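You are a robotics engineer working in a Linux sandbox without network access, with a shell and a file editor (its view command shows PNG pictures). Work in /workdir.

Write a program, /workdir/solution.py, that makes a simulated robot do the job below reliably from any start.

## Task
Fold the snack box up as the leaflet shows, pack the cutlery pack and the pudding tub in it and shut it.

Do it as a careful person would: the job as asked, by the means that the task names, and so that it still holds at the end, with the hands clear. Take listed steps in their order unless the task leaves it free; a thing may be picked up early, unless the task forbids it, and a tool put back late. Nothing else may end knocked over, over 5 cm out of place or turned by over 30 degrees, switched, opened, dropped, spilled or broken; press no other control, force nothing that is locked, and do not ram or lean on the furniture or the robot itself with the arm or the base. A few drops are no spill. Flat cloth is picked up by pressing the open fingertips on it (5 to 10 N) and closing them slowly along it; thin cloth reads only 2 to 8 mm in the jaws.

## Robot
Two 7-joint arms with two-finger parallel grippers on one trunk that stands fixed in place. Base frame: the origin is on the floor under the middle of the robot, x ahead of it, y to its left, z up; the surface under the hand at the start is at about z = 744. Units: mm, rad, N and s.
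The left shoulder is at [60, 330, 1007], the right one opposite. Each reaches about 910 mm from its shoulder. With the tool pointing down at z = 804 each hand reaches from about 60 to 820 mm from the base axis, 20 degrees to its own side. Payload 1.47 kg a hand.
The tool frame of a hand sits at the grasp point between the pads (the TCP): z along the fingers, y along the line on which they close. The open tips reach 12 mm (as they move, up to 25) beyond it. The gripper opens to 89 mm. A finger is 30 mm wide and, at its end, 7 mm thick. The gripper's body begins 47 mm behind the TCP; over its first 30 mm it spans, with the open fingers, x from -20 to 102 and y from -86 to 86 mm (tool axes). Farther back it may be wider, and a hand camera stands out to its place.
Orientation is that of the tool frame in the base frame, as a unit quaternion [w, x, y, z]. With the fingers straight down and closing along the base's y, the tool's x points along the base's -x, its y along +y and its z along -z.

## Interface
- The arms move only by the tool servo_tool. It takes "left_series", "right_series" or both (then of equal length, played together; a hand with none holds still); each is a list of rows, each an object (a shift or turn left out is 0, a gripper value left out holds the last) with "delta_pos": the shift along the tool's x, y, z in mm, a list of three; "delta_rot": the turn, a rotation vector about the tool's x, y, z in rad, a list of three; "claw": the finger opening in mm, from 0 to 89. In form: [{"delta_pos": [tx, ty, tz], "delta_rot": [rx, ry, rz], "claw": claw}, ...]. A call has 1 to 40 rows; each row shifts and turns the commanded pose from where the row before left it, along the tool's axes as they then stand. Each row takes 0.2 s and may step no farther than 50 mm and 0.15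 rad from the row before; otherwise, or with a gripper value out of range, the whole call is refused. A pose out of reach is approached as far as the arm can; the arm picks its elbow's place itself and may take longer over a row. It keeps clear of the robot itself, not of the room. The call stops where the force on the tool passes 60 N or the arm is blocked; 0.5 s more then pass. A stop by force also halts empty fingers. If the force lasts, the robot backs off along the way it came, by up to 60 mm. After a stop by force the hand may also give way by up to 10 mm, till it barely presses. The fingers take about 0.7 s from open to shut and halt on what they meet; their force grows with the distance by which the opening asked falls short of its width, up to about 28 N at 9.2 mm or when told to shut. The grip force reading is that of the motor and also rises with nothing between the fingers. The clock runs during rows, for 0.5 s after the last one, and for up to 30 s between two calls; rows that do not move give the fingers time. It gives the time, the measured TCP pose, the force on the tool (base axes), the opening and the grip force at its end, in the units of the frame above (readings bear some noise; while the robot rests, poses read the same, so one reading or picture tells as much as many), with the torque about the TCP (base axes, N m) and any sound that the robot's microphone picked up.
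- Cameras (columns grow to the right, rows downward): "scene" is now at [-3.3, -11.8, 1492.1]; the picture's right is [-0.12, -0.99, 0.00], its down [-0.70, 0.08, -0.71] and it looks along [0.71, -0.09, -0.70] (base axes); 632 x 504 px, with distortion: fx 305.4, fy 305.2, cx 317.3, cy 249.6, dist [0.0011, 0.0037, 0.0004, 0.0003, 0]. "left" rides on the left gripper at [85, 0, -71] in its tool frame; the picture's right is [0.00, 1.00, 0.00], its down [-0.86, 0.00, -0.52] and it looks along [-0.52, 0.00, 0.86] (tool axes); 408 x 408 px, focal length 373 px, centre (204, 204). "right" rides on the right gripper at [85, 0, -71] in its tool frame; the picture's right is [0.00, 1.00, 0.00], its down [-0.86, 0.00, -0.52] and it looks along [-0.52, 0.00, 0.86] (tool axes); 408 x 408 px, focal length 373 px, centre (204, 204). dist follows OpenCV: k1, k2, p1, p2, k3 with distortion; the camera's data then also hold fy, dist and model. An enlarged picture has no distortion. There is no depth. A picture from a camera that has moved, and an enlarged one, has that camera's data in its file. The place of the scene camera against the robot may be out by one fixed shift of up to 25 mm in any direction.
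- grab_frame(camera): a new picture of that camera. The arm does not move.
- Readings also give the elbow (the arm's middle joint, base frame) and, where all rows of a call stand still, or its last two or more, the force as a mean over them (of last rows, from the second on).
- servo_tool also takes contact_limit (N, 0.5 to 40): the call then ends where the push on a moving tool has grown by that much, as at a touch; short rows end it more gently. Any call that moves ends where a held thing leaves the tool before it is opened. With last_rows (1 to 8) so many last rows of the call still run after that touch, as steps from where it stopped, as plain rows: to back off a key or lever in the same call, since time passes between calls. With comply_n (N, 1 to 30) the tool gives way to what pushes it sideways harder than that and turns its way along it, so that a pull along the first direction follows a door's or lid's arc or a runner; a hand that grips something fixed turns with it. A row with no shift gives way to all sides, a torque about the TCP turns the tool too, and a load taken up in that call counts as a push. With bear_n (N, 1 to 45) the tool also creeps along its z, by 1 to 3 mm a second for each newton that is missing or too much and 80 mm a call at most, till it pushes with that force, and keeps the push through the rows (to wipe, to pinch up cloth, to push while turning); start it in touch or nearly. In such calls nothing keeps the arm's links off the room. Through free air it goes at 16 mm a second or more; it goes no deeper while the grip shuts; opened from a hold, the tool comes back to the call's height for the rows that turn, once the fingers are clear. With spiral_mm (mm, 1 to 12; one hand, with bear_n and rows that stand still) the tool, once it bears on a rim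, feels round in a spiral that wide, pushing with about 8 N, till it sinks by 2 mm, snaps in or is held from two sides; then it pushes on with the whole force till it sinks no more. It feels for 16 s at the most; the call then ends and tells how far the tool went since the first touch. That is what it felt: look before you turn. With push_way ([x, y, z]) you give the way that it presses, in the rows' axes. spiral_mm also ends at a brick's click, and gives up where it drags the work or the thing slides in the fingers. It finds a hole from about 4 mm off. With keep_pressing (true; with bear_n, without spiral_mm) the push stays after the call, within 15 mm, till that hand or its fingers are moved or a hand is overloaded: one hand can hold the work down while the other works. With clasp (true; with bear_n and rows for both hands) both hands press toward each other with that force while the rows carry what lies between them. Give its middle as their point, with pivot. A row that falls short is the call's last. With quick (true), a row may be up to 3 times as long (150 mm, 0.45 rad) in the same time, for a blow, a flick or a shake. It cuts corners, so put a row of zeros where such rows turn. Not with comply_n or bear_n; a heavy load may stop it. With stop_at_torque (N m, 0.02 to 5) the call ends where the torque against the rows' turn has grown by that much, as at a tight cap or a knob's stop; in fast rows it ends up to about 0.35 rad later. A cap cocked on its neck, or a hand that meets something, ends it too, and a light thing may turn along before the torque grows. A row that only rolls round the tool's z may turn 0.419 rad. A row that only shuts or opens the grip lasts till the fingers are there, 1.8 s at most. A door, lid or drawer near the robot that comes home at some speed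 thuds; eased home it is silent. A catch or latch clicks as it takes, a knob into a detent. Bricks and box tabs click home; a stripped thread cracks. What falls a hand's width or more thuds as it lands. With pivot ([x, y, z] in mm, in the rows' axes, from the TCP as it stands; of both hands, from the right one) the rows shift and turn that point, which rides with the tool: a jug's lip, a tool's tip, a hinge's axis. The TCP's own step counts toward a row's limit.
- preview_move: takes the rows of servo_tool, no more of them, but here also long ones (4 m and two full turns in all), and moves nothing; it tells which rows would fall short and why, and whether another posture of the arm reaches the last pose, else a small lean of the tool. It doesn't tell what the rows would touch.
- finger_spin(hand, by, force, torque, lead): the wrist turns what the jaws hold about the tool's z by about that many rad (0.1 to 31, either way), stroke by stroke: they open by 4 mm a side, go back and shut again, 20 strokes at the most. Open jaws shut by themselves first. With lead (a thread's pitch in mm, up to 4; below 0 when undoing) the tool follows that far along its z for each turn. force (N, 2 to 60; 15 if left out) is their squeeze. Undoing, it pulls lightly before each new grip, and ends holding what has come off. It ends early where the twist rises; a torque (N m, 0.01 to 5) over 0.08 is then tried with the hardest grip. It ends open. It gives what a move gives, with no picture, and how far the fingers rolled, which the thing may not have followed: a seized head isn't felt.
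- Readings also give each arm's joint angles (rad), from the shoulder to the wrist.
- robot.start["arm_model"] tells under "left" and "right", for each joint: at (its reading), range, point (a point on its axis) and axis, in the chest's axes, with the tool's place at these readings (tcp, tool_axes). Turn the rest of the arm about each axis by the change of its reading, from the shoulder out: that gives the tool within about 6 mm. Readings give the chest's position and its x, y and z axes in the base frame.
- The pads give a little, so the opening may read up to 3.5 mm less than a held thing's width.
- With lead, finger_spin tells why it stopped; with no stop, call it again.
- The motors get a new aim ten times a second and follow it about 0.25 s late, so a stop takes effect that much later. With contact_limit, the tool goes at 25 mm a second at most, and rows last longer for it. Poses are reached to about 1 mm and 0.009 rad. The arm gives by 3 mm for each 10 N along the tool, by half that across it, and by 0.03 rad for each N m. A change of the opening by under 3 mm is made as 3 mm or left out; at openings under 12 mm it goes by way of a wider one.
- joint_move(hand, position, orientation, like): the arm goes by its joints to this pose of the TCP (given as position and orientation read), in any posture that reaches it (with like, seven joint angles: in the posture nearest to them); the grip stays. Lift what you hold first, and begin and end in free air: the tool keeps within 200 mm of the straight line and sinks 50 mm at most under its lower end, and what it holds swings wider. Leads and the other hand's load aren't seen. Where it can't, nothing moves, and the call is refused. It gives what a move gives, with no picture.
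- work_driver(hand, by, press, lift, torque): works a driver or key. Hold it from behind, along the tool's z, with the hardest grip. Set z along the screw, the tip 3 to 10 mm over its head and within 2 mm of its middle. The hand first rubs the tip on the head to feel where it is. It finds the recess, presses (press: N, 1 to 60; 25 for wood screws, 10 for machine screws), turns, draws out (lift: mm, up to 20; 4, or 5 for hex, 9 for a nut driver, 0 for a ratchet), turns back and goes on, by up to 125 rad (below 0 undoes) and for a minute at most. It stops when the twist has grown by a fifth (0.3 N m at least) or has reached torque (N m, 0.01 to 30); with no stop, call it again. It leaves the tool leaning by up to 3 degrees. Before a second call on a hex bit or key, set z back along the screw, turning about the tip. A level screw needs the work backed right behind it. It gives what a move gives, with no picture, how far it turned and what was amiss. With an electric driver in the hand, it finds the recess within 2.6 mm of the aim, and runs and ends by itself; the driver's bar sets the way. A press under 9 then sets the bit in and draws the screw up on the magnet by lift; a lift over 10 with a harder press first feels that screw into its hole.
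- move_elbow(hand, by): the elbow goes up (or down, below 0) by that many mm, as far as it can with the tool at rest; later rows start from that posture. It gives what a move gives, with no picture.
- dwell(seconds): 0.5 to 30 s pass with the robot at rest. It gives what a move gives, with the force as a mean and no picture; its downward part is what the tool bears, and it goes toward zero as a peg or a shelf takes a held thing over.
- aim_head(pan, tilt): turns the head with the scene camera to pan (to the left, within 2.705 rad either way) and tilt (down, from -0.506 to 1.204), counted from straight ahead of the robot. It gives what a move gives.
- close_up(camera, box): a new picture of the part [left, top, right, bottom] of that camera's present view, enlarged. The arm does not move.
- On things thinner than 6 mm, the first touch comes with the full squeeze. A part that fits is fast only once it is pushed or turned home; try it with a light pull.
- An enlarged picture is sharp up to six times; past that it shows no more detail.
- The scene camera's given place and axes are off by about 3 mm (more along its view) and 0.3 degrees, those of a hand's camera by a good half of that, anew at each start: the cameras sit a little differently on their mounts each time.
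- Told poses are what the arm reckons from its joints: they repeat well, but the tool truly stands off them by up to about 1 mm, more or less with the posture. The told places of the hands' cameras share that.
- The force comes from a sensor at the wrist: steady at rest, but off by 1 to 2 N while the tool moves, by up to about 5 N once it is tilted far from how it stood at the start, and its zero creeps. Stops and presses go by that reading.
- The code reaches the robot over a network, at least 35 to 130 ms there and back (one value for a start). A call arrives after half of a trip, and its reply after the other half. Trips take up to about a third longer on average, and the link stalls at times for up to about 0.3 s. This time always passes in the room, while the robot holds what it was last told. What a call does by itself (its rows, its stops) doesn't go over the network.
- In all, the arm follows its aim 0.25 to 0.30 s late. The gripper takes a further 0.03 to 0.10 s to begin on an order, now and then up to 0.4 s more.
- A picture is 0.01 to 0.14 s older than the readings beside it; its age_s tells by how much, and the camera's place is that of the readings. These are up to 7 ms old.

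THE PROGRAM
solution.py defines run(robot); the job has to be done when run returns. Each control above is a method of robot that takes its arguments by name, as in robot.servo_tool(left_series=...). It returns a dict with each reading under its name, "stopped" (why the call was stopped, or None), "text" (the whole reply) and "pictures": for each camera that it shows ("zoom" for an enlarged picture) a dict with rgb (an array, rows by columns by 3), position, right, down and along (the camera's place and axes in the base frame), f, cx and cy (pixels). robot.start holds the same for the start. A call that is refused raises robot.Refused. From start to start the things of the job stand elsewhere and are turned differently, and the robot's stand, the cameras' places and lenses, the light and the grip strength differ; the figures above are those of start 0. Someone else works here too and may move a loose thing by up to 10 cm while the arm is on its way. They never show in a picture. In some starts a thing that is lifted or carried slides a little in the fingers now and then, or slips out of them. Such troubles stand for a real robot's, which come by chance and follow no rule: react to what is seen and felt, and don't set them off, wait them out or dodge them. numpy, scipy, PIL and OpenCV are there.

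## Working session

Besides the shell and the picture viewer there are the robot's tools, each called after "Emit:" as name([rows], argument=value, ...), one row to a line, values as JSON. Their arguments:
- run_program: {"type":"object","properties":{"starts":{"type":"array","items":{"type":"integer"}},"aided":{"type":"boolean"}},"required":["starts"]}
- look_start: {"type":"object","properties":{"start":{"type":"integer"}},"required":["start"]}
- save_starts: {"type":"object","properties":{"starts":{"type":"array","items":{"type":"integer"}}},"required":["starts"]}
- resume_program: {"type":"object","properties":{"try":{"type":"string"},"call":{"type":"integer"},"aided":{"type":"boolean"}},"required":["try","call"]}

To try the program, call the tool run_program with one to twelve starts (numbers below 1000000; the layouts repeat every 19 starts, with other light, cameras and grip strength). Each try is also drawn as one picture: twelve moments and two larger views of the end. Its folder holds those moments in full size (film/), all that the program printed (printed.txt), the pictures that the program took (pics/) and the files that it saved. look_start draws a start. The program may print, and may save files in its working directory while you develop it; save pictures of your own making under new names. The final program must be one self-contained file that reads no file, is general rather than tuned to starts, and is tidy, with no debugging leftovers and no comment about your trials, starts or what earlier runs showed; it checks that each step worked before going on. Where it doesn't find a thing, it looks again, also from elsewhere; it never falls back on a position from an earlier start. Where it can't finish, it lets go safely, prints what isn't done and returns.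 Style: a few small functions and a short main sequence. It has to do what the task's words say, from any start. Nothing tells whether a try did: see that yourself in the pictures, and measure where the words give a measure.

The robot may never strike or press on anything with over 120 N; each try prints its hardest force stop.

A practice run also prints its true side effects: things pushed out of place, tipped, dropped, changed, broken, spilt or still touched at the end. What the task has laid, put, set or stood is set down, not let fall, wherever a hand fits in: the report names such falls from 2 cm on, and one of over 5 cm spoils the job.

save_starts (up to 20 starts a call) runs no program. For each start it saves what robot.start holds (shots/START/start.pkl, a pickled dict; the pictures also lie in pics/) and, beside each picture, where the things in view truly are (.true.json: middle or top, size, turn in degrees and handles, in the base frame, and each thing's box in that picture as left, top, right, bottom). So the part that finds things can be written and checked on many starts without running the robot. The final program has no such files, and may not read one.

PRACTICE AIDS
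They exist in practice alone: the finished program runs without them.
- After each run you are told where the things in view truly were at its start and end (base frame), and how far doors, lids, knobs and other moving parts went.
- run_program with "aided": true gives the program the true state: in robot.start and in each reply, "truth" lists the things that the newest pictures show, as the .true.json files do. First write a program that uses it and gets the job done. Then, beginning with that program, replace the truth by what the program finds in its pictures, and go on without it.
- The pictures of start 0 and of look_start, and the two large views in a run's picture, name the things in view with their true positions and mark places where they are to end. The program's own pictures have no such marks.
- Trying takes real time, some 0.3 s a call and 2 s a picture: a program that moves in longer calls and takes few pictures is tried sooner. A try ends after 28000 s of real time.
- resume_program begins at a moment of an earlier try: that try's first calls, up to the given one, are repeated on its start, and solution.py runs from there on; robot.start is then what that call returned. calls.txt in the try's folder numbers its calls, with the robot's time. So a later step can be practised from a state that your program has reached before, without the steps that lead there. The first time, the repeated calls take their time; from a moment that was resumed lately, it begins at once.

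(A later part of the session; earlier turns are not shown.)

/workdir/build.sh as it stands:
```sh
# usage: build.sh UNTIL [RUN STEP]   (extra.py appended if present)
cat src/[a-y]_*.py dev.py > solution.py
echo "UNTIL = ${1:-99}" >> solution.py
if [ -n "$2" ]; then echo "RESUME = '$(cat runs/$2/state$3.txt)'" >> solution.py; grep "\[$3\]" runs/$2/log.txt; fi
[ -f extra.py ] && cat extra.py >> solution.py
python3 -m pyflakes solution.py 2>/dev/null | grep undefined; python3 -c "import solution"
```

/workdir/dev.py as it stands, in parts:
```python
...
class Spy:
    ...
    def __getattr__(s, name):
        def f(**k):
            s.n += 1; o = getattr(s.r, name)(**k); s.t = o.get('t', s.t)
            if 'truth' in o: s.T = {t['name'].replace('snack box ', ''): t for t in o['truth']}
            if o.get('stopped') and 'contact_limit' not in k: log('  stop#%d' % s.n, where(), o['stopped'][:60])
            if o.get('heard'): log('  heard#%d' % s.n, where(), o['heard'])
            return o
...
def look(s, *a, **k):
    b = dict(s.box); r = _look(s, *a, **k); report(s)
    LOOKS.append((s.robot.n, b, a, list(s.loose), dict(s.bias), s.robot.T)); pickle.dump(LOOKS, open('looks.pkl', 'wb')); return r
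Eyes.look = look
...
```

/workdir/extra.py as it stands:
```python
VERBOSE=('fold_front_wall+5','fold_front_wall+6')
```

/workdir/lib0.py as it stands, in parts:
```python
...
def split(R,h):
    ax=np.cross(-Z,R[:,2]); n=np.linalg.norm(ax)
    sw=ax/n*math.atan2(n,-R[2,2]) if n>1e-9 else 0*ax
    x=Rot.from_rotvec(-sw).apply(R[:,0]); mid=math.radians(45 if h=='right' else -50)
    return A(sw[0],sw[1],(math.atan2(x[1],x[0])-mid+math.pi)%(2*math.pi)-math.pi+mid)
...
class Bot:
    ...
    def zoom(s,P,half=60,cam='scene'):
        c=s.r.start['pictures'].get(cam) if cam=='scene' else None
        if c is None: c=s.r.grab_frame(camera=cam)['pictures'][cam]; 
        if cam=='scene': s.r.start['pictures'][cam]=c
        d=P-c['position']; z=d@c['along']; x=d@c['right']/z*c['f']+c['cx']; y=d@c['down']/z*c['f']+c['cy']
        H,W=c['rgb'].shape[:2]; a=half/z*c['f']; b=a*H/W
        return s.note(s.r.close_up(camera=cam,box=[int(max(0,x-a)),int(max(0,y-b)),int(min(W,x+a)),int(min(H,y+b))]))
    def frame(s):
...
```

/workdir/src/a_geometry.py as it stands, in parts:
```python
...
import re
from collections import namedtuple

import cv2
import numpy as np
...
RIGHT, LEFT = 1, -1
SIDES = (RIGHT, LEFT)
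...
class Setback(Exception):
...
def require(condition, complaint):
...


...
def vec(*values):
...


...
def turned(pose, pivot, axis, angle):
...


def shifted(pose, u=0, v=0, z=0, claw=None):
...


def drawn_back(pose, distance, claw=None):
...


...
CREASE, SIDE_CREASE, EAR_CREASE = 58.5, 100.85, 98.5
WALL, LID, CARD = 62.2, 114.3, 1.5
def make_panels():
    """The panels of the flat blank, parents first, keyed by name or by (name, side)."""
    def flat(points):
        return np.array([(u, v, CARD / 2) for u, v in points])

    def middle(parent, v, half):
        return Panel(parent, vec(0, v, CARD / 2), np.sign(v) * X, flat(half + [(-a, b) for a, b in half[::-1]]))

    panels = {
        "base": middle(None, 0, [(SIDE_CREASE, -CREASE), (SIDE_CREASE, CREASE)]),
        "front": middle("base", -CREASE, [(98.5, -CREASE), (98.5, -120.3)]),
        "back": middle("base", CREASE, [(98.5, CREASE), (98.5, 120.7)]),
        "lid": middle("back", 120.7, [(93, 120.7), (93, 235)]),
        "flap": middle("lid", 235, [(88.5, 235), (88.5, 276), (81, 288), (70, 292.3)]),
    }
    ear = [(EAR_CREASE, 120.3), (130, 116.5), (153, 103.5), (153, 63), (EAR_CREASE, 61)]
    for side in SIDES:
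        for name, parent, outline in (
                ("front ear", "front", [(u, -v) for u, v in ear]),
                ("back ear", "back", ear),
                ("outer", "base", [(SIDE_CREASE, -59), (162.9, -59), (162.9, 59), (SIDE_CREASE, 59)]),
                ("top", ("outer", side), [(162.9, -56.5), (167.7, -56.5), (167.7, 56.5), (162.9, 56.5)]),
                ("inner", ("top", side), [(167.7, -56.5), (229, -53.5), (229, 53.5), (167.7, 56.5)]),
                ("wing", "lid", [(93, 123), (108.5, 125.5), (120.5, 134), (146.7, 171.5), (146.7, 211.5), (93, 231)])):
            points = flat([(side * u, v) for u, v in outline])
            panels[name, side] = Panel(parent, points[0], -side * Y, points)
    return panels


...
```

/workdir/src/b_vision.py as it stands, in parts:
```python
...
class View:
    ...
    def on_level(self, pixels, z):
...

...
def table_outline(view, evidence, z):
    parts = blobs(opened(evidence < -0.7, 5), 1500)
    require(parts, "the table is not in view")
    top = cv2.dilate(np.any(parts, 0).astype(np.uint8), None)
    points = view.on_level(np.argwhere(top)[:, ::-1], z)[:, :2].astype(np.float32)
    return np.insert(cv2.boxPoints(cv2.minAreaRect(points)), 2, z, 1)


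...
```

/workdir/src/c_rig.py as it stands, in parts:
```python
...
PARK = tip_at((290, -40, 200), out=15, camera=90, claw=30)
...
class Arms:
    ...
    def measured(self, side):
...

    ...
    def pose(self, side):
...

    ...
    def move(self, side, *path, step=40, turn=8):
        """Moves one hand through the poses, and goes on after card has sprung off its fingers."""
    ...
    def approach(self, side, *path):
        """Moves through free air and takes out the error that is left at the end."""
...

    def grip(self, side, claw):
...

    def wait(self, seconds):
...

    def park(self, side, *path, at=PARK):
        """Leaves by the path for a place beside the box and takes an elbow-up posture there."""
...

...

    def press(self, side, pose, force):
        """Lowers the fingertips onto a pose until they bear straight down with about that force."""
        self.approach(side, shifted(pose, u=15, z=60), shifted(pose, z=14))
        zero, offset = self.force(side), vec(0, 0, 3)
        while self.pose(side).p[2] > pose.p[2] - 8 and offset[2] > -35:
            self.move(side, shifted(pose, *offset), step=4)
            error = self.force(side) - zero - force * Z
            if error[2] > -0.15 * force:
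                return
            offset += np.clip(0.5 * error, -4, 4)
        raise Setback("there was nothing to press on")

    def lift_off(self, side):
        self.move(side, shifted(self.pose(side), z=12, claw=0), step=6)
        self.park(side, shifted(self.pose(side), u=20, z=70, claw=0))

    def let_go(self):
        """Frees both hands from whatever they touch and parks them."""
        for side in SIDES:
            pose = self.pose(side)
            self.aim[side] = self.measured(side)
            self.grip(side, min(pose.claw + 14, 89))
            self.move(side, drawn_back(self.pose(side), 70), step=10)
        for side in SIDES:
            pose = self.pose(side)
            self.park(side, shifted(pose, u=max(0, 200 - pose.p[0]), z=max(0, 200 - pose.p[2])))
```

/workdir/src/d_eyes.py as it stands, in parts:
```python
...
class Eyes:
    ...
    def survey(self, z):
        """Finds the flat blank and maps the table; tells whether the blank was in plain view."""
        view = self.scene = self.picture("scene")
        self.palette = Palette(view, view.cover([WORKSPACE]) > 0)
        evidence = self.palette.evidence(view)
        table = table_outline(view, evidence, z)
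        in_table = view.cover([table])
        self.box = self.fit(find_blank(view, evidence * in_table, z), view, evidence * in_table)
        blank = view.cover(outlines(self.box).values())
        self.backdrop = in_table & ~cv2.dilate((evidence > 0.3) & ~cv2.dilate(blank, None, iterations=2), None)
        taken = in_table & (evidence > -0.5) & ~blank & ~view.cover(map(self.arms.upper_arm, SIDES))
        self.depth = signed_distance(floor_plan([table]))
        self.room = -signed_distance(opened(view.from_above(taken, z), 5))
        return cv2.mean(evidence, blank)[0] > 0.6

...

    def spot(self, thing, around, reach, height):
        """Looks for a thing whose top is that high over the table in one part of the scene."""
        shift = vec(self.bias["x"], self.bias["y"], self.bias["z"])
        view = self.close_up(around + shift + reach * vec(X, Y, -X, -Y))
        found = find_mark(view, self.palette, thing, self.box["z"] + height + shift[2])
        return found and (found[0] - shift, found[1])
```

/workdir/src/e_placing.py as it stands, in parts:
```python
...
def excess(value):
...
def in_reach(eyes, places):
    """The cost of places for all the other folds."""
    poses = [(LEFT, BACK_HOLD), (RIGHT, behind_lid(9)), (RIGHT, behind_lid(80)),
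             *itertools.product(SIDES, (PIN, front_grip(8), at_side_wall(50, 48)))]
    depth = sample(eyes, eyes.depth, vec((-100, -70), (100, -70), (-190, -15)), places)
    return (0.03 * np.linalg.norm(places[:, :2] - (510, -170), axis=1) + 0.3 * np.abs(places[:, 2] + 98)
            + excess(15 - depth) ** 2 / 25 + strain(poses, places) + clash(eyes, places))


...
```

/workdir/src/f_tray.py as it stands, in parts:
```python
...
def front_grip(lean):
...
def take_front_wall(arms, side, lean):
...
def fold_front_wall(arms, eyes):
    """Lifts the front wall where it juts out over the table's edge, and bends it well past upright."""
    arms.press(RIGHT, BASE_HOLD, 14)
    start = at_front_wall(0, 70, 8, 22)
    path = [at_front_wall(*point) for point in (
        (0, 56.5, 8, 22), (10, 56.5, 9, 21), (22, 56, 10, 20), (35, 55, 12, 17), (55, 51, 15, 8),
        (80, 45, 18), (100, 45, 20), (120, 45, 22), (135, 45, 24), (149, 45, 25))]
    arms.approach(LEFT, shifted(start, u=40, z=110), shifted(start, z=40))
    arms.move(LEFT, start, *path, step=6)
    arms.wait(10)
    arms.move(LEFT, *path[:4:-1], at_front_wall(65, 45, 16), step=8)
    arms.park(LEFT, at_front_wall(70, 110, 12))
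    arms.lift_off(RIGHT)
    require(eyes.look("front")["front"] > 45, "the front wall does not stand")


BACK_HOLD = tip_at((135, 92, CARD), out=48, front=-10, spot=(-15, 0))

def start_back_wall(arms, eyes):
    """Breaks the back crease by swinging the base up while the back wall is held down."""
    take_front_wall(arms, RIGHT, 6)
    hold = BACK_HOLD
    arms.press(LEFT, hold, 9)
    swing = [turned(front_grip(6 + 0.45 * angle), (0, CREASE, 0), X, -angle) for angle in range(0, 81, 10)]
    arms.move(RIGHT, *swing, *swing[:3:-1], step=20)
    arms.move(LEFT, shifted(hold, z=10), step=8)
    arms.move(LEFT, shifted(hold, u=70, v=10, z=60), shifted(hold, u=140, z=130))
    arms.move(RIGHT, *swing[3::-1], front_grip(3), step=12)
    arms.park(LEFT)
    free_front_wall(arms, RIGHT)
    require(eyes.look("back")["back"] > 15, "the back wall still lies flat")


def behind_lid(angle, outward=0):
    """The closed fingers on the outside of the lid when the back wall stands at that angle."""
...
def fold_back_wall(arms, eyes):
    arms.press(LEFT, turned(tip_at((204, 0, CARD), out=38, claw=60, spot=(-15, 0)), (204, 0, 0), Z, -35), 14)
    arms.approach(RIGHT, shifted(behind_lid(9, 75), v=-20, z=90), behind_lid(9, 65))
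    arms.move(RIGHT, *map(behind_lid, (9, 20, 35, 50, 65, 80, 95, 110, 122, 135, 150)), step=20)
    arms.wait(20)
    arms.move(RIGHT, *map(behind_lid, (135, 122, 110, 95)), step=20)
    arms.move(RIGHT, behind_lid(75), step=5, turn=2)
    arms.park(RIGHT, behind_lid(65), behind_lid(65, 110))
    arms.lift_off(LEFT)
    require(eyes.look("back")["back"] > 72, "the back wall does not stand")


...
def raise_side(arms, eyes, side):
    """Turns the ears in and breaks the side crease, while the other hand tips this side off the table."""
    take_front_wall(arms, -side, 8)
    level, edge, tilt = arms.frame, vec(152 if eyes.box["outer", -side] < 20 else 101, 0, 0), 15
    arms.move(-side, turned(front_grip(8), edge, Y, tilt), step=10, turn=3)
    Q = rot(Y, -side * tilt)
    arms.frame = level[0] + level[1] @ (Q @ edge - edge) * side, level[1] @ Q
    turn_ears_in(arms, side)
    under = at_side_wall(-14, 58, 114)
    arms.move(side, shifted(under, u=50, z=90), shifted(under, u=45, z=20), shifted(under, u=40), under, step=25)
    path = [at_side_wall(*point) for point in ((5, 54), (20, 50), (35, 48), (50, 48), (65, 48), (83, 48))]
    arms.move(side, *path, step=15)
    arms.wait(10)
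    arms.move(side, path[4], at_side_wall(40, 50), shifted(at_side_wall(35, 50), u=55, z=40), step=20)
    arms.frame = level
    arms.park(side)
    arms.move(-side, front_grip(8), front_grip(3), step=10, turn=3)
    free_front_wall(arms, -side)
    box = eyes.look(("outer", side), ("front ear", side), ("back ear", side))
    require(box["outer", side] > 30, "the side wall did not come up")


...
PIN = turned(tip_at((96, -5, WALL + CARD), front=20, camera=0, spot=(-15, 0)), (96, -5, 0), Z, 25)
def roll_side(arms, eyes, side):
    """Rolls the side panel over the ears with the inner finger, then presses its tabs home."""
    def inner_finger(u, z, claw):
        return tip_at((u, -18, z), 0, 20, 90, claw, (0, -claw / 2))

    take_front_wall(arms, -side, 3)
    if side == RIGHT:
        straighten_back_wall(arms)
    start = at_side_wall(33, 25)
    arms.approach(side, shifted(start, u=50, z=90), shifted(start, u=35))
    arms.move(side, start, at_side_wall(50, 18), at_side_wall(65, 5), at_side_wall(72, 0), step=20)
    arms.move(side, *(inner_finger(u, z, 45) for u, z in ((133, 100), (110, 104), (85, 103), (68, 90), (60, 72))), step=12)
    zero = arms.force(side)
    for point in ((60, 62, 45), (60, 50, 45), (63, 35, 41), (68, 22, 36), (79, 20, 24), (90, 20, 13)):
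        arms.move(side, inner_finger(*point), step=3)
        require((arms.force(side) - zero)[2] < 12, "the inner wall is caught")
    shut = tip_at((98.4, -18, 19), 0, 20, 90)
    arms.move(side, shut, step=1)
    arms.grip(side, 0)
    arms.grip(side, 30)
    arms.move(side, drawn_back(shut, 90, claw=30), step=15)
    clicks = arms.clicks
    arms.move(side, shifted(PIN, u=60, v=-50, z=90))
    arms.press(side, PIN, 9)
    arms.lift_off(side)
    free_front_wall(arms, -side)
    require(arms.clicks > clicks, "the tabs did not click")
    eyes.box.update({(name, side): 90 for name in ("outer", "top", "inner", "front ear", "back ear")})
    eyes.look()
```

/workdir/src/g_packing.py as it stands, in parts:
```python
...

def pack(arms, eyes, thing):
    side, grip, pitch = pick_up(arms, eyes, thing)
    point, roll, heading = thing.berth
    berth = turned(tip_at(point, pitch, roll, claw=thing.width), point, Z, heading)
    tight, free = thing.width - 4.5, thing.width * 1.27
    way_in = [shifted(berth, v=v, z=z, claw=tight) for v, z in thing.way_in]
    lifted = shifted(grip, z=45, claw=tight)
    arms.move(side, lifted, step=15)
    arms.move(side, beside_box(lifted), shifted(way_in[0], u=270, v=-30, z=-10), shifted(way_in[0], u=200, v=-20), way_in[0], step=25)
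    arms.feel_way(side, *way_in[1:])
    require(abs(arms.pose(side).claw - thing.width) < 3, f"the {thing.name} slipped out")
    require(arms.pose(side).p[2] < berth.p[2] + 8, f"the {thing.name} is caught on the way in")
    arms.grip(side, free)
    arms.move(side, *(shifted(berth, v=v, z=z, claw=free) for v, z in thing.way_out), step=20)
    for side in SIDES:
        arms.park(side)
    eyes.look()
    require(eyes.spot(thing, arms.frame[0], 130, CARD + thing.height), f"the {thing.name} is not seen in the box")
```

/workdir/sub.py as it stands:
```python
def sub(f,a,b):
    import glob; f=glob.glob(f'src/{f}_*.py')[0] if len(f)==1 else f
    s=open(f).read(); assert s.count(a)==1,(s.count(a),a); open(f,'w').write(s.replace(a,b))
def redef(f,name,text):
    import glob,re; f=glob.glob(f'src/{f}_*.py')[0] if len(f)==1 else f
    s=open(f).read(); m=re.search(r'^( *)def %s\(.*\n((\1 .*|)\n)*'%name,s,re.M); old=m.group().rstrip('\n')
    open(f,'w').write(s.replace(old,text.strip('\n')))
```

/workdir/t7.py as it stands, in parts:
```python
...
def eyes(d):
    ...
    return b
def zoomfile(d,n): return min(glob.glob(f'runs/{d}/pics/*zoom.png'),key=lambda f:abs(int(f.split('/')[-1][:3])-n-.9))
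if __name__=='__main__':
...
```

View /workdir/m.png

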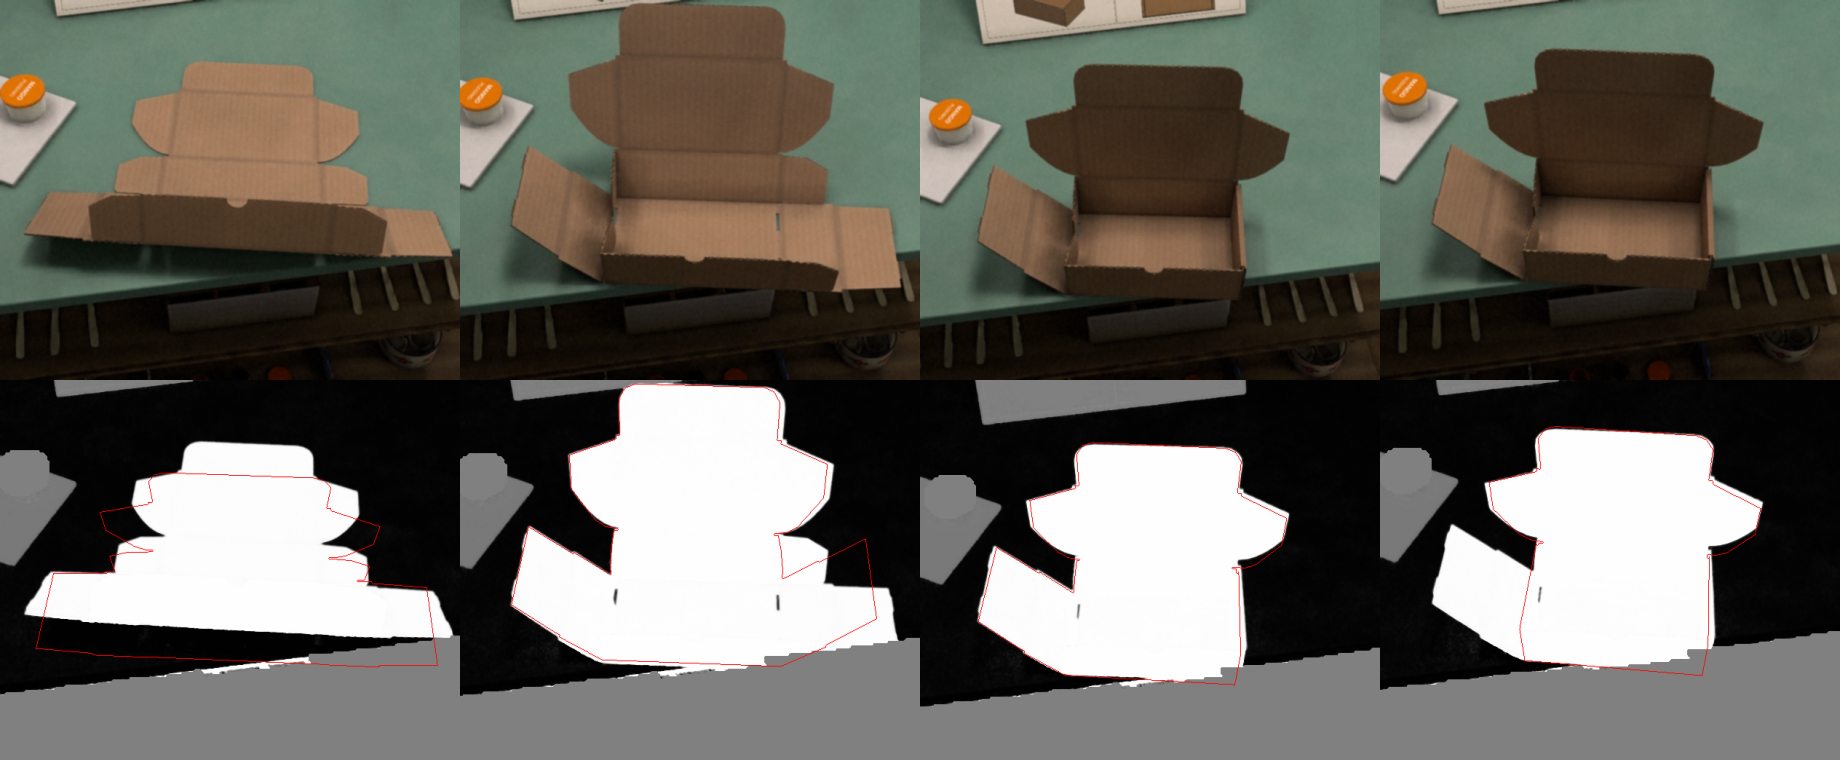

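```bash
cd /workdir && python3 - <<'EOF'
from sub import *
sub('a','''        "base": middle(None, 0, [(SIDE_CREASE, -CREASE), (SIDE_CREASE, CREASE)]),''','''        "base": middle(None, CREASE, [(SIDE_CREASE, -CREASE), (SIDE_CREASE, CREASE)])._replace(axis=-X),''')
sub('a','middle("base", CREASE,','middle(None, CREASE,')
sub('a','''keyed by name or by (name, side)."""''','''keyed by name or by (name, side).

    The base and the back wall each turn up from the table about the crease between them.
    """''')
sub('d','''    def spot(self''','''    def settle(self, angle, *creases):
        """Notes creases whose angle is known, so that they are no longer fitted."""
        self.box.update(dict.fromkeys(creases, angle))
        self.loose = [crease for crease in self.loose if crease not in creases]

    def spot(self''')
sub('d','self.backdrop = in_table & ~cv2.dilate((evidence > 0.3) & ~cv2.dilate(blank, None, iterations=2), None)',
 'clutter = (evidence > 0.3) & ~cv2.dilate(blank, None, iterations=3)\n        self.backdrop = cv2.erode(in_table & ~clutter, None, iterations=2)')
sub('b','''    top = cv2.dilate(np.any(parts, 0).astype(np.uint8), None)
    points = view.on_level(np.argwhere(top)''','''    points = view.on_level(np.argwhere(np.any(parts, 0))''')
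sub('b','evidence < -0.7','evidence < -0.55')
sub('e','vec((-100, -70), (100, -70), (-190, -15))','vec((-100, -CREASE), (100, -CREASE), (-204, 30))')
sub('e','excess(15 - depth) ** 2 / 25','excess(60 - depth) ** 2 / 60')
sub('f','''["front"] > 45, "the front wall does not stand")
''','''["front"] > 40, "the front wall does not stand")
    eyes.settle(84, "front")
''')
redef('f','start_back_wall','''
def start_back_wall(arms, eyes):
    """Breaks the back crease by swinging the base up while the back wall is held down."""
    if eyes.look("base")["base"] < 15:
        take_front_wall(arms, RIGHT, 6)
        arms.press(LEFT, BACK_HOLD, 9)
        swing = [turned(front_grip(6 + 0.4 * angle), (0, CREASE, 0), X, -angle) for angle in range(0, 81, 10)]
        arms.move(RIGHT, *swing, step=20)
        arms.wait(3)
        arms.move(RIGHT, *swing[:2:-1], step=20)
        arms.grip(RIGHT, 30)
        arms.park(RIGHT, drawn_back(swing[3], 80, claw=30))
        arms.lift_off(LEFT)
    require(eyes.look("base")["base"] > 15, "the back crease has sprung flat")
''')
sub('f','''    arms.approach(RIGHT, shifted(behind_lid(9, 75)''','''    eyes.settle(0, "base")
    arms.approach(RIGHT, shifted(behind_lid(9, 75)''')
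sub('f','''    require(eyes.look("back")["back"] > 72, "the back wall does not stand")''','''    require(eyes.look("back")["back"] > 65, "the back wall does not stand")
    eyes.loose.append("lid")''')
sub('f','''    box = eyes.look(("outer", side), ("front ear", side), ("back ear", side))
    require(box["outer", side] > 30, "the side wall did not come up")
''','''    ears = ("front ear", side), ("back ear", side)
    box = eyes.look(("outer", side), *ears)
    require(box["outer", side] > 30, "the side wall did not come up")
    require(min(box[ear] for ear in ears) > 12, "an ear still sticks out")
    eyes.settle(90, *ears)
''')
sub('f','''    clicks = arms.clicks
    arms.move(side, shifted(PIN, u=60, v=-50, z=90))
    arms.press(side, PIN, 9)
''','''    arms.move(side, shifted(PIN, u=60, v=-50, z=90))
    arms.press(side, turned(shifted(PIN, u=-9), (96, 0, WALL), Y, -4), 28, done=lambda: arms.clicks > clicks)
''')
sub('f','''    take_front_wall(arms, -side, 3)
    if side''','''    clicks = arms.clicks
    take_front_wall(arms, -side, 3)
    if side''')
sub('f','''    eyes.box.update({(name, side): 90 for name in ("outer", "top", "inner", "front ear", "back ear")})''','''    eyes.settle(90, "front", "back", ("outer", side), ("top", side), ("inner", side))''')
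sub('c','def press(self, side, pose, force):','def press(self, side, pose, force, done=lambda: False):')
sub('c','if error[2] > -0.15 * force:','if error[2] > -0.15 * force or done():')
sub('c','self.park(side, shifted(self.pose(side), u=20, z=70, claw=0))','self.park(side, shifted(self.pose(side), u=30, z=100, claw=0))')
redef('c','let_go','''
    def let_go(self):
        """Frees both hands from whatever they touch and parks them, as far as the arms can."""
        self.aim = {side: self.measured(side) for side in SIDES}
        for side in SIDES:
            with suppress(Setback, self.robot.Refused):
                self.grip(side, min(self.aim[side].claw + 14, 89))
                self.move(side, drawn_back(self.pose(side), 70), step=10)
        for side in SIDES:
            with suppress(Setback, self.robot.Refused):
                self.park(side, shifted(self.pose(side), z=max(0, PARK.p[2] - self.pose(side).p[2])))
''')
sub('a','from collections import namedtuple\n','from collections import namedtuple\nfrom contextlib import suppress\n')
sub('g','''def pack(arms, eyes, thing):
''','''def is_packed(arms, eyes, thing):
    found = eyes.spot(thing, arms.frame[0], 130, CARD + thing.height)
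    return found and (np.abs((found[0] - arms.frame[0]) @ arms.frame[1])[:2] < (85, 52)).all()


def pack(arms, eyes, thing):
    if is_packed(arms, eyes, thing):
        return
''')
sub('g','require(eyes.spot(thing, arms.frame[0], 130, CARD + thing.height),','require(is_packed(arms, eyes, thing),')
sub('t7.py',"key=lambda f:abs(int(f.split('/')[-1][:3])-n-.9))","key=lambda f:abs(int(f.split('/')[-1][:3])-n-.9))")
sub('dev.py',"s.n += 1; o =","s.n += 1; s.z = s.__dict__.get('z', 0) + (name == 'close_up'); o =")
sub('dev.py',"LOOKS.append((s.robot.n,","LOOKS.append((s.robot.z,")
redef('t7.py','zoomfile',"def zoomfile(d,n): return sorted(glob.glob(f'runs/{d}/pics/*zoom.png'))[n-1]")
EOF
grep -n "arms.press(side, turned(shifted" src/f_tray.py; grep -n "def roll_side" src/f_tray.py;  echo "VERBOSE=('roll_side+23','pack')" > extra.py; sh build.sh
```

```text
168:    arms.press(side, turned(shifted(PIN, u=-9), (96, 0, WALL), Y, -4), 28, done=lambda: arms.clicks > clicks)
145:def roll_side(arms, eyes, side):
```

Emit:
run_program(starts=[48,50,54], aided=true)

```text
start 48: the program ran to its end; ended at 593 s after 244 calls; force stops 0; side effects: none; picture: runs/058_start48/film.png
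truly, at the start (base frame, mm): snack box middle [490.0, -201.0, 739.0], turned -92.0 degrees; cutlery pack middle [656.0, 57.0, 755.0], turned 11.0 degrees; snack box inside top [494.0, -201.0, 740.0], turned -92.0 degrees; pudding tub middle [751.0, 156.0, 764.0], turned -77.0 degrees; snack box front wall middle [401.0, -197.0, 739.0], turned to 0.0 degrees (shut 90.0, open 0.0); snack box right front ear middle [397.0, -321.0, 739.0], turned to -0.0 degrees (shut 90.0, open 0.0); snack box left front ear middle [407.0, -73.0, 739.0], turned to -0.0 degrees (shut 90.0, open 0.0); snack box right outer wall middle [484.0, -333.0, 739.0], turned to -0.0 degrees (shut 90.0, open 0.0); snack box left outer wall middle [496.0, -69.0, 739.0], turned to -0.0 degrees (shut 90.0, open 0.0); snack box back wall middle [579.0, -205.0, 739.0], turned to -0.0 degrees (shut 90.0, open 0.0); snack box right wall top middle [483.0, -366.0, 739.0], turned to -0.0 degrees (shut 90.0, open 0.0); snack box left wall top middle [497.0, -36.0, 739.0], turned to 0.0 degrees (shut 90.0, open 0.0); snack box right back ear middle [572.0, -329.0, 739.0], turned to 0.0 degrees (shut 90.0, open 0.0); snack box right inner wall middle [481.0, -399.0, 739.0], turned to 0.0 degrees (shut 90.0, open 0.0); snack box left back ear middle [583.0, -80.0, 739.0], turned to 0.0 degrees (shut 90.0, open 0.0); snack box left inner wall middle [498.0, -3.0, 739.0], turned to 0.0 degrees (shut 90.0, open 0.0)
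truly, at the end (base frame, mm): snack box middle [455.0, -168.0, 739.0], turned -103.0 degrees; cutlery pack middle [656.0, 57.0, 755.0], turned 11.0 degrees; snack box inside top [459.0, -169.0, 740.0], turned -103.0 degrees; pudding tub middle [751.0, 156.0, 764.0], turned -77.0 degrees; snack box left inner wall middle [495.0, -1.0, 806.0], turned to 1.2 degrees (shut 90.0, open 0.0); snack box right inner wall middle [427.0, -286.0, 821.0], turned to 45.2 degrees (shut 90.0, open 0.0); snack box right wall top middle [423.0, -301.0, 793.0], turned to 19.5 degrees (shut 90.0, open 0.0); snack box left wall top middle [490.0, -24.0, 783.0], turned to 1.2 degrees (shut 90.0, open 0.0); snack box right lid wing middle [508.0, -287.0, 860.0], turned to 63.8 degrees (shut 90.0, open 0.0); snack box left lid wing middle [578.0, -78.0, 853.0], turned to 0.6 degrees (shut 90.0, open 0.0); snack box right outer wall middle [427.0, -283.0, 765.0], turned to 55.9 degrees (shut 90.0, open 0.0); snack box right front ear middle [398.0, -251.0, 771.0], turned to 99.9 degrees (shut 90.0, open 0.0); snack box left outer wall middle [484.0, -48.0, 760.0], turned to 42.3 degrees (shut 90.0, open 0.0); snack box right back ear middle [475.0, -274.0, 776.0], turned to 90.0 degrees (shut 90.0, open 0.0); snack box left front ear middle [443.0, -65.0, 771.0], turned to 93.2 degrees (shut 90.0, open 0.0); snack box left back ear middle [521.0, -82.0, 776.0], turned to 89.5 degrees (shut 90.0, open 0.0)
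truly, parts that move: snack box front wall turns from 90 (shut) to 0 (open) degrees: 0 at the start, 0 to 140.4 on the way, 83.7 at the end; snack box right front ear turns from 90 (shut) to 0 (open) degrees: -0 at the start, -5.3 to 172 on the way, 99.9 at the end; snack box left front ear turns from 90 (shut) to 0 (open) degrees: -0 at the start, -5.3 to 157.3 on the way, 93.2 at the end; snack box right outer wall turns from 90 (shut) to 0 (open) degrees: -0 at the start, -0 to 103 on the way, 55.9 at the end; snack box left outer wall turns from 90 (shut) to 0 (open) degrees: -0 at the start, -0.2 to 80.2 on the way, 42.3 at the end; snack box back wall turns from 90 (shut) to 0 (open) degrees: -0 at the start, -0 to 92.1 on the way, 70.5 at the end; snack box right wall top turns from 90 (shut) to 0 (open) degrees: -0 at the start, -0 to 29.6 on the way, 19.5 at the end; snack box left wall top turns from 90 (shut) to 0 (open) degrees: 0 at the start, -0.5 to 6.7 on the way, 1.2 at the end
Trying to lock the right wall: the inner wall is caught.
Trying to lock the right wall: the inner wall is caught.
Trying to lock the right wall: the inner wall is caught.

start 50: the program ran to its end; ended at 1023 s after 457 calls; force stops 1, the hardest at 62 N; side effects: none; picture: runs/058_start50/film.png
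truly, at the start (base frame, mm): snack box middle [617.0, -158.0, 746.0], turned -179.0 degrees; cutlery pack middle [749.0, 197.0, 762.0], turned -130.0 degrees; snack box inside top [617.0, -162.0, 747.0], turned -179.0 degrees; pudding tub middle [736.0, 60.0, 771.0], turned 142.0 degrees; snack box right back ear middle [493.0, -248.0, 746.0], turned to 0.0 degrees (shut 90.0, open 0.0); snack box right wall top middle [451.0, -160.0, 746.0], turned to -0.0 degrees (shut 90.0, open 0.0); snack box right inner wall middle [419.0, -161.0, 746.0], turned to -0.0 degrees (shut 90.0, open 0.0); snack box right outer wall middle [485.0, -160.0, 746.0], turned to -0.0 degrees (shut 90.0, open 0.0); snack box right lid wing middle [503.0, -339.0, 746.0], turned to 0.0 degrees (shut 90.0, open 0.0); snack box back wall middle [618.0, -248.0, 746.0], turned to -0.0 degrees (shut 90.0, open 0.0); snack box right front ear middle [491.0, -72.0, 746.0], turned to -0.0 degrees (shut 90.0, open 0.0); snack box lid middle [619.0, -336.0, 746.0], turned to 0.0 degrees (shut 90.0, open 0.0); snack box front wall middle [616.0, -69.0, 746.0], turned to 0.0 degrees (shut 90.0, open 0.0); snack box tuck flap middle [620.0, -421.0, 746.0], turned to -0.0 degrees (shut 90.0, open 0.0); white kitchen board middle [759.0, 144.0, 749.0], turned 142.0 degrees; snack box left back ear middle [742.0, -245.0, 746.0], turned to 0.0 degrees (shut 90.0, open 0.0)
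truly, at the end (base frame, mm): snack box middle [491.0, -164.0, 746.0], turned -100.0 degrees; pudding tub middle [485.0, -162.0, 765.0], turned 151.0 degrees; snack box left lid wing middle [502.0, -74.0, 821.0], turned to 95.8 degrees (shut 90.0, open 0.0); snack box left wall top middle [508.0, -66.0, 808.0], turned to 91.6 degrees (shut 90.0, open 0.0); snack box right lid wing middle [470.0, -252.0, 821.0], turned to 94.9 degrees (shut 90.0, open 0.0); snack box right wall top middle [474.0, -261.0, 808.0], turned to 89.5 degrees (shut 90.0, open 0.0); snack box left outer wall middle [508.0, -64.0, 778.0], turned to 89.6 degrees (shut 90.0, open 0.0); snack box left inner wall middle [507.0, -69.0, 778.0], turned to 87.7 degrees (shut 90.0, open 0.0); snack box right outer wall middle [473.0, -263.0, 778.0], turned to 89.6 degrees (shut 90.0, open 0.0); snack box right inner wall middle [474.0, -258.0, 778.0], turned to 89.9 degrees (shut 90.0, open 0.0); snack box tuck flap middle [426.0, -152.0, 863.0], turned to 50.9 degrees (shut 90.0, open 0.0); snack box lid middle [500.0, -165.0, 840.0], turned to 55.6 degrees (shut 90.0, open 0.0); white kitchen board middle [759.0, 144.0, 749.0], turned 142.0 degrees; snack box front wall middle [434.0, -154.0, 777.0], turned to 90.8 degrees (shut 90.0, open 0.0); snack box back wall middle [548.0, -174.0, 777.0], turned to 91.2 degrees (shut 90.0, open 0.0)
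truly, parts that move: snack box right back ear turns from 90 (shut) to 0 (open) degrees: 0 at the start, -10.6 to 150.1 on the way, 89.5 at the end; snack box right wall top turns from 90 (shut) to 0 (open) degrees: -0 at the start, -0 to 103.3 on the way, 89.5 at the end; snack box right inner wall turns from 90 (shut) to 0 (open) degrees: -0 at the start, -0 to 94.4 on the way, 89.9 at the end; snack box right outer wall turns from 90 (shut) to 0 (open) degrees: -0 at the start, -0 to 90.4 on the way, 89.6 at the end; snack box right lid wing turns from 90 (shut) to 0 (open) degrees: 0 at the start, 0 to 159.4 on the way, 94.9 at the end; snack box back wall turns from 90 (shut) to 0 (open) degrees: -0 at the start, -0 to 91.3 on the way, 91.2 at the end; snack box right front ear turns from 90 (shut) to 0 (open) degrees: -0 at the start, -10.6 to 151.7 on the way, 89.5 at the end; snack box lid turns from 90 (shut) to 0 (open) degrees: 0 at the start, -2.4 to 87.7 on the way, 55.6 at the end
Trying to pack the pudding tub: a finger landed on the pudding tub.
Trying to shut the lid: stopped in row 28 (right hand): the force on the tool passed its limit at 62 N (the readings are from after the stop); the commanded pose is now the measured one.
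Trying to shut the lid: the lid is not shut.
Trying to shut the lid: the lid is not shut.

start 54: the program ran to its end; ended at 748 s after 326 calls; force stops 0; side effects: none; picture: runs/058_start54/film.png
truly, at the start (base frame, mm): snack box middle [620.0, -347.0, 744.0], turned -43.0 degrees; cutlery pack middle [705.0, 94.0, 760.0], turned -96.0 degrees; snack box inside top [623.0, -344.0, 745.0], turned -43.0 degrees; pudding tub middle [771.0, -26.0, 769.0], turned 176.0 degrees; snack box left front ear middle [469.0, -327.0, 744.0], turned to -0.0 degrees (shut 90.0, open 0.0); snack box front wall middle [559.0, -413.0, 744.0], turned to 0.0 degrees (shut 90.0, open 0.0); snack box left lid wing middle [656.0, -137.0, 744.0], turned to 0.0 degrees (shut 90.0, open 0.0); snack box left inner wall middle [474.0, -213.0, 744.0], turned to -0.0 degrees (shut 90.0, open 0.0); snack box left back ear middle [588.0, -198.0, 744.0], turned to 0.0 degrees (shut 90.0, open 0.0); snack box left outer wall middle [523.0, -258.0, 744.0], turned to -0.0 degrees (shut 90.0, open 0.0); white kitchen board middle [742.0, 56.0, 747.0], turned 176.0 degrees; snack box left wall top middle [498.0, -235.0, 744.0], turned to -0.0 degrees (shut 90.0, open 0.0); snack box right front ear middle [652.0, -496.0, 744.0], turned to -0.0 degrees (shut 90.0, open 0.0); snack box back wall middle [681.0, -281.0, 744.0], turned to -0.0 degrees (shut 90.0, open 0.0); snack box right outer wall middle [717.0, -437.0, 744.0], turned to -0.0 degrees (shut 90.0, open 0.0); snack box lid middle [740.0, -216.0, 744.0], turned to 0.0 degrees (shut 90.0, open 0.0)
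truly, at the end (base frame, mm): snack box middle [499.0, -233.0, 744.0], turned -105.0 degrees; cutlery pack middle [707.0, 103.0, 760.0], turned -96.0 degrees; snack box inside top [503.0, -234.0, 745.0], turned -105.0 degrees; pudding tub middle [774.0, -17.0, 769.0], turned 176.0 degrees; snack box left inner wall middle [543.0, -66.0, 809.0], turned to 1.1 degrees (shut 90.0, open 0.0); snack box right inner wall middle [467.0, -353.0, 818.0], turned to 60.9 degrees (shut 90.0, open 0.0); snack box right lid wing middle [530.0, -359.0, 865.0], turned to 25.1 degrees (shut 90.0, open 0.0); snack box right wall top middle [462.0, -371.0, 792.0], turned to 22.0 degrees (shut 90.0, open 0.0); snack box left wall top middle [537.0, -89.0, 787.0], turned to 1.1 degrees (shut 90.0, open 0.0); snack box left lid wing middle [598.0, -139.0, 864.0], turned to 0.3 degrees (shut 90.0, open 0.0); snack box right outer wall middle [468.0, -351.0, 767.0], turned to 47.8 degrees (shut 90.0, open 0.0); snack box left outer wall middle [530.0, -113.0, 765.0], turned to 41.5 degrees (shut 90.0, open 0.0); snack box right front ear middle [441.0, -318.0, 775.0], turned to 93.2 degrees (shut 90.0, open 0.0); snack box right back ear middle [509.0, -338.0, 776.0], turned to 87.2 degrees (shut 90.0, open 0.0); snack box left front ear middle [490.0, -130.0, 775.0], turned to 92.2 degrees (shut 90.0, open 0.0); snack box left back ear middle [559.0, -147.0, 776.0], turned to 91.0 degrees (shut 90.0, open 0.0)
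truly, parts that move: snack box left front ear turns from 90 (shut) to 0 (open) degrees: -0 at the start, -13.2 to 156.7 on the way, 92.2 at the end; snack box front wall turns from 90 (shut) to 0 (open) degrees: 0 at the start, 0 to 144.4 on the way, 86.3 at the end; snack box left lid wing turns from 90 (shut) to 0 (open) degrees: 0 at the start, 0 to 0.4 on the way, 0.3 at the end; snack box left inner wall turns from 90 (shut) to 0 (open) degrees: -0 at the start, -0.4 to 5.6 on the way, 1.1 at the end; snack box left back ear turns from 90 (shut) to 0 (open) degrees: 0 at the start, -14.4 to 155.6 on the way, 91 at the end; snack box left outer wall turns from 90 (shut) to 0 (open) degrees: -0 at the start, -0 to 80.3 on the way, 41.5 at the end; snack box left wall top turns from 90 (shut) to 0 (open) degrees: -0 at the start, -0.3 to 6.1 on the way, 1.1 at the end; snack box right front ear turns from 90 (shut) to 0 (open) degrees: -0 at the start, -13.2 to 157.4 on the way, 93.2 at the end
Trying to slide the blank to the table's edge: the blank does not follow the fingers.
Trying to lock the right wall: the inner wall is caught.
Trying to lock the right wall: the inner wall is caught.
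Trying to lock the right wall: the inner wall is caught.
```

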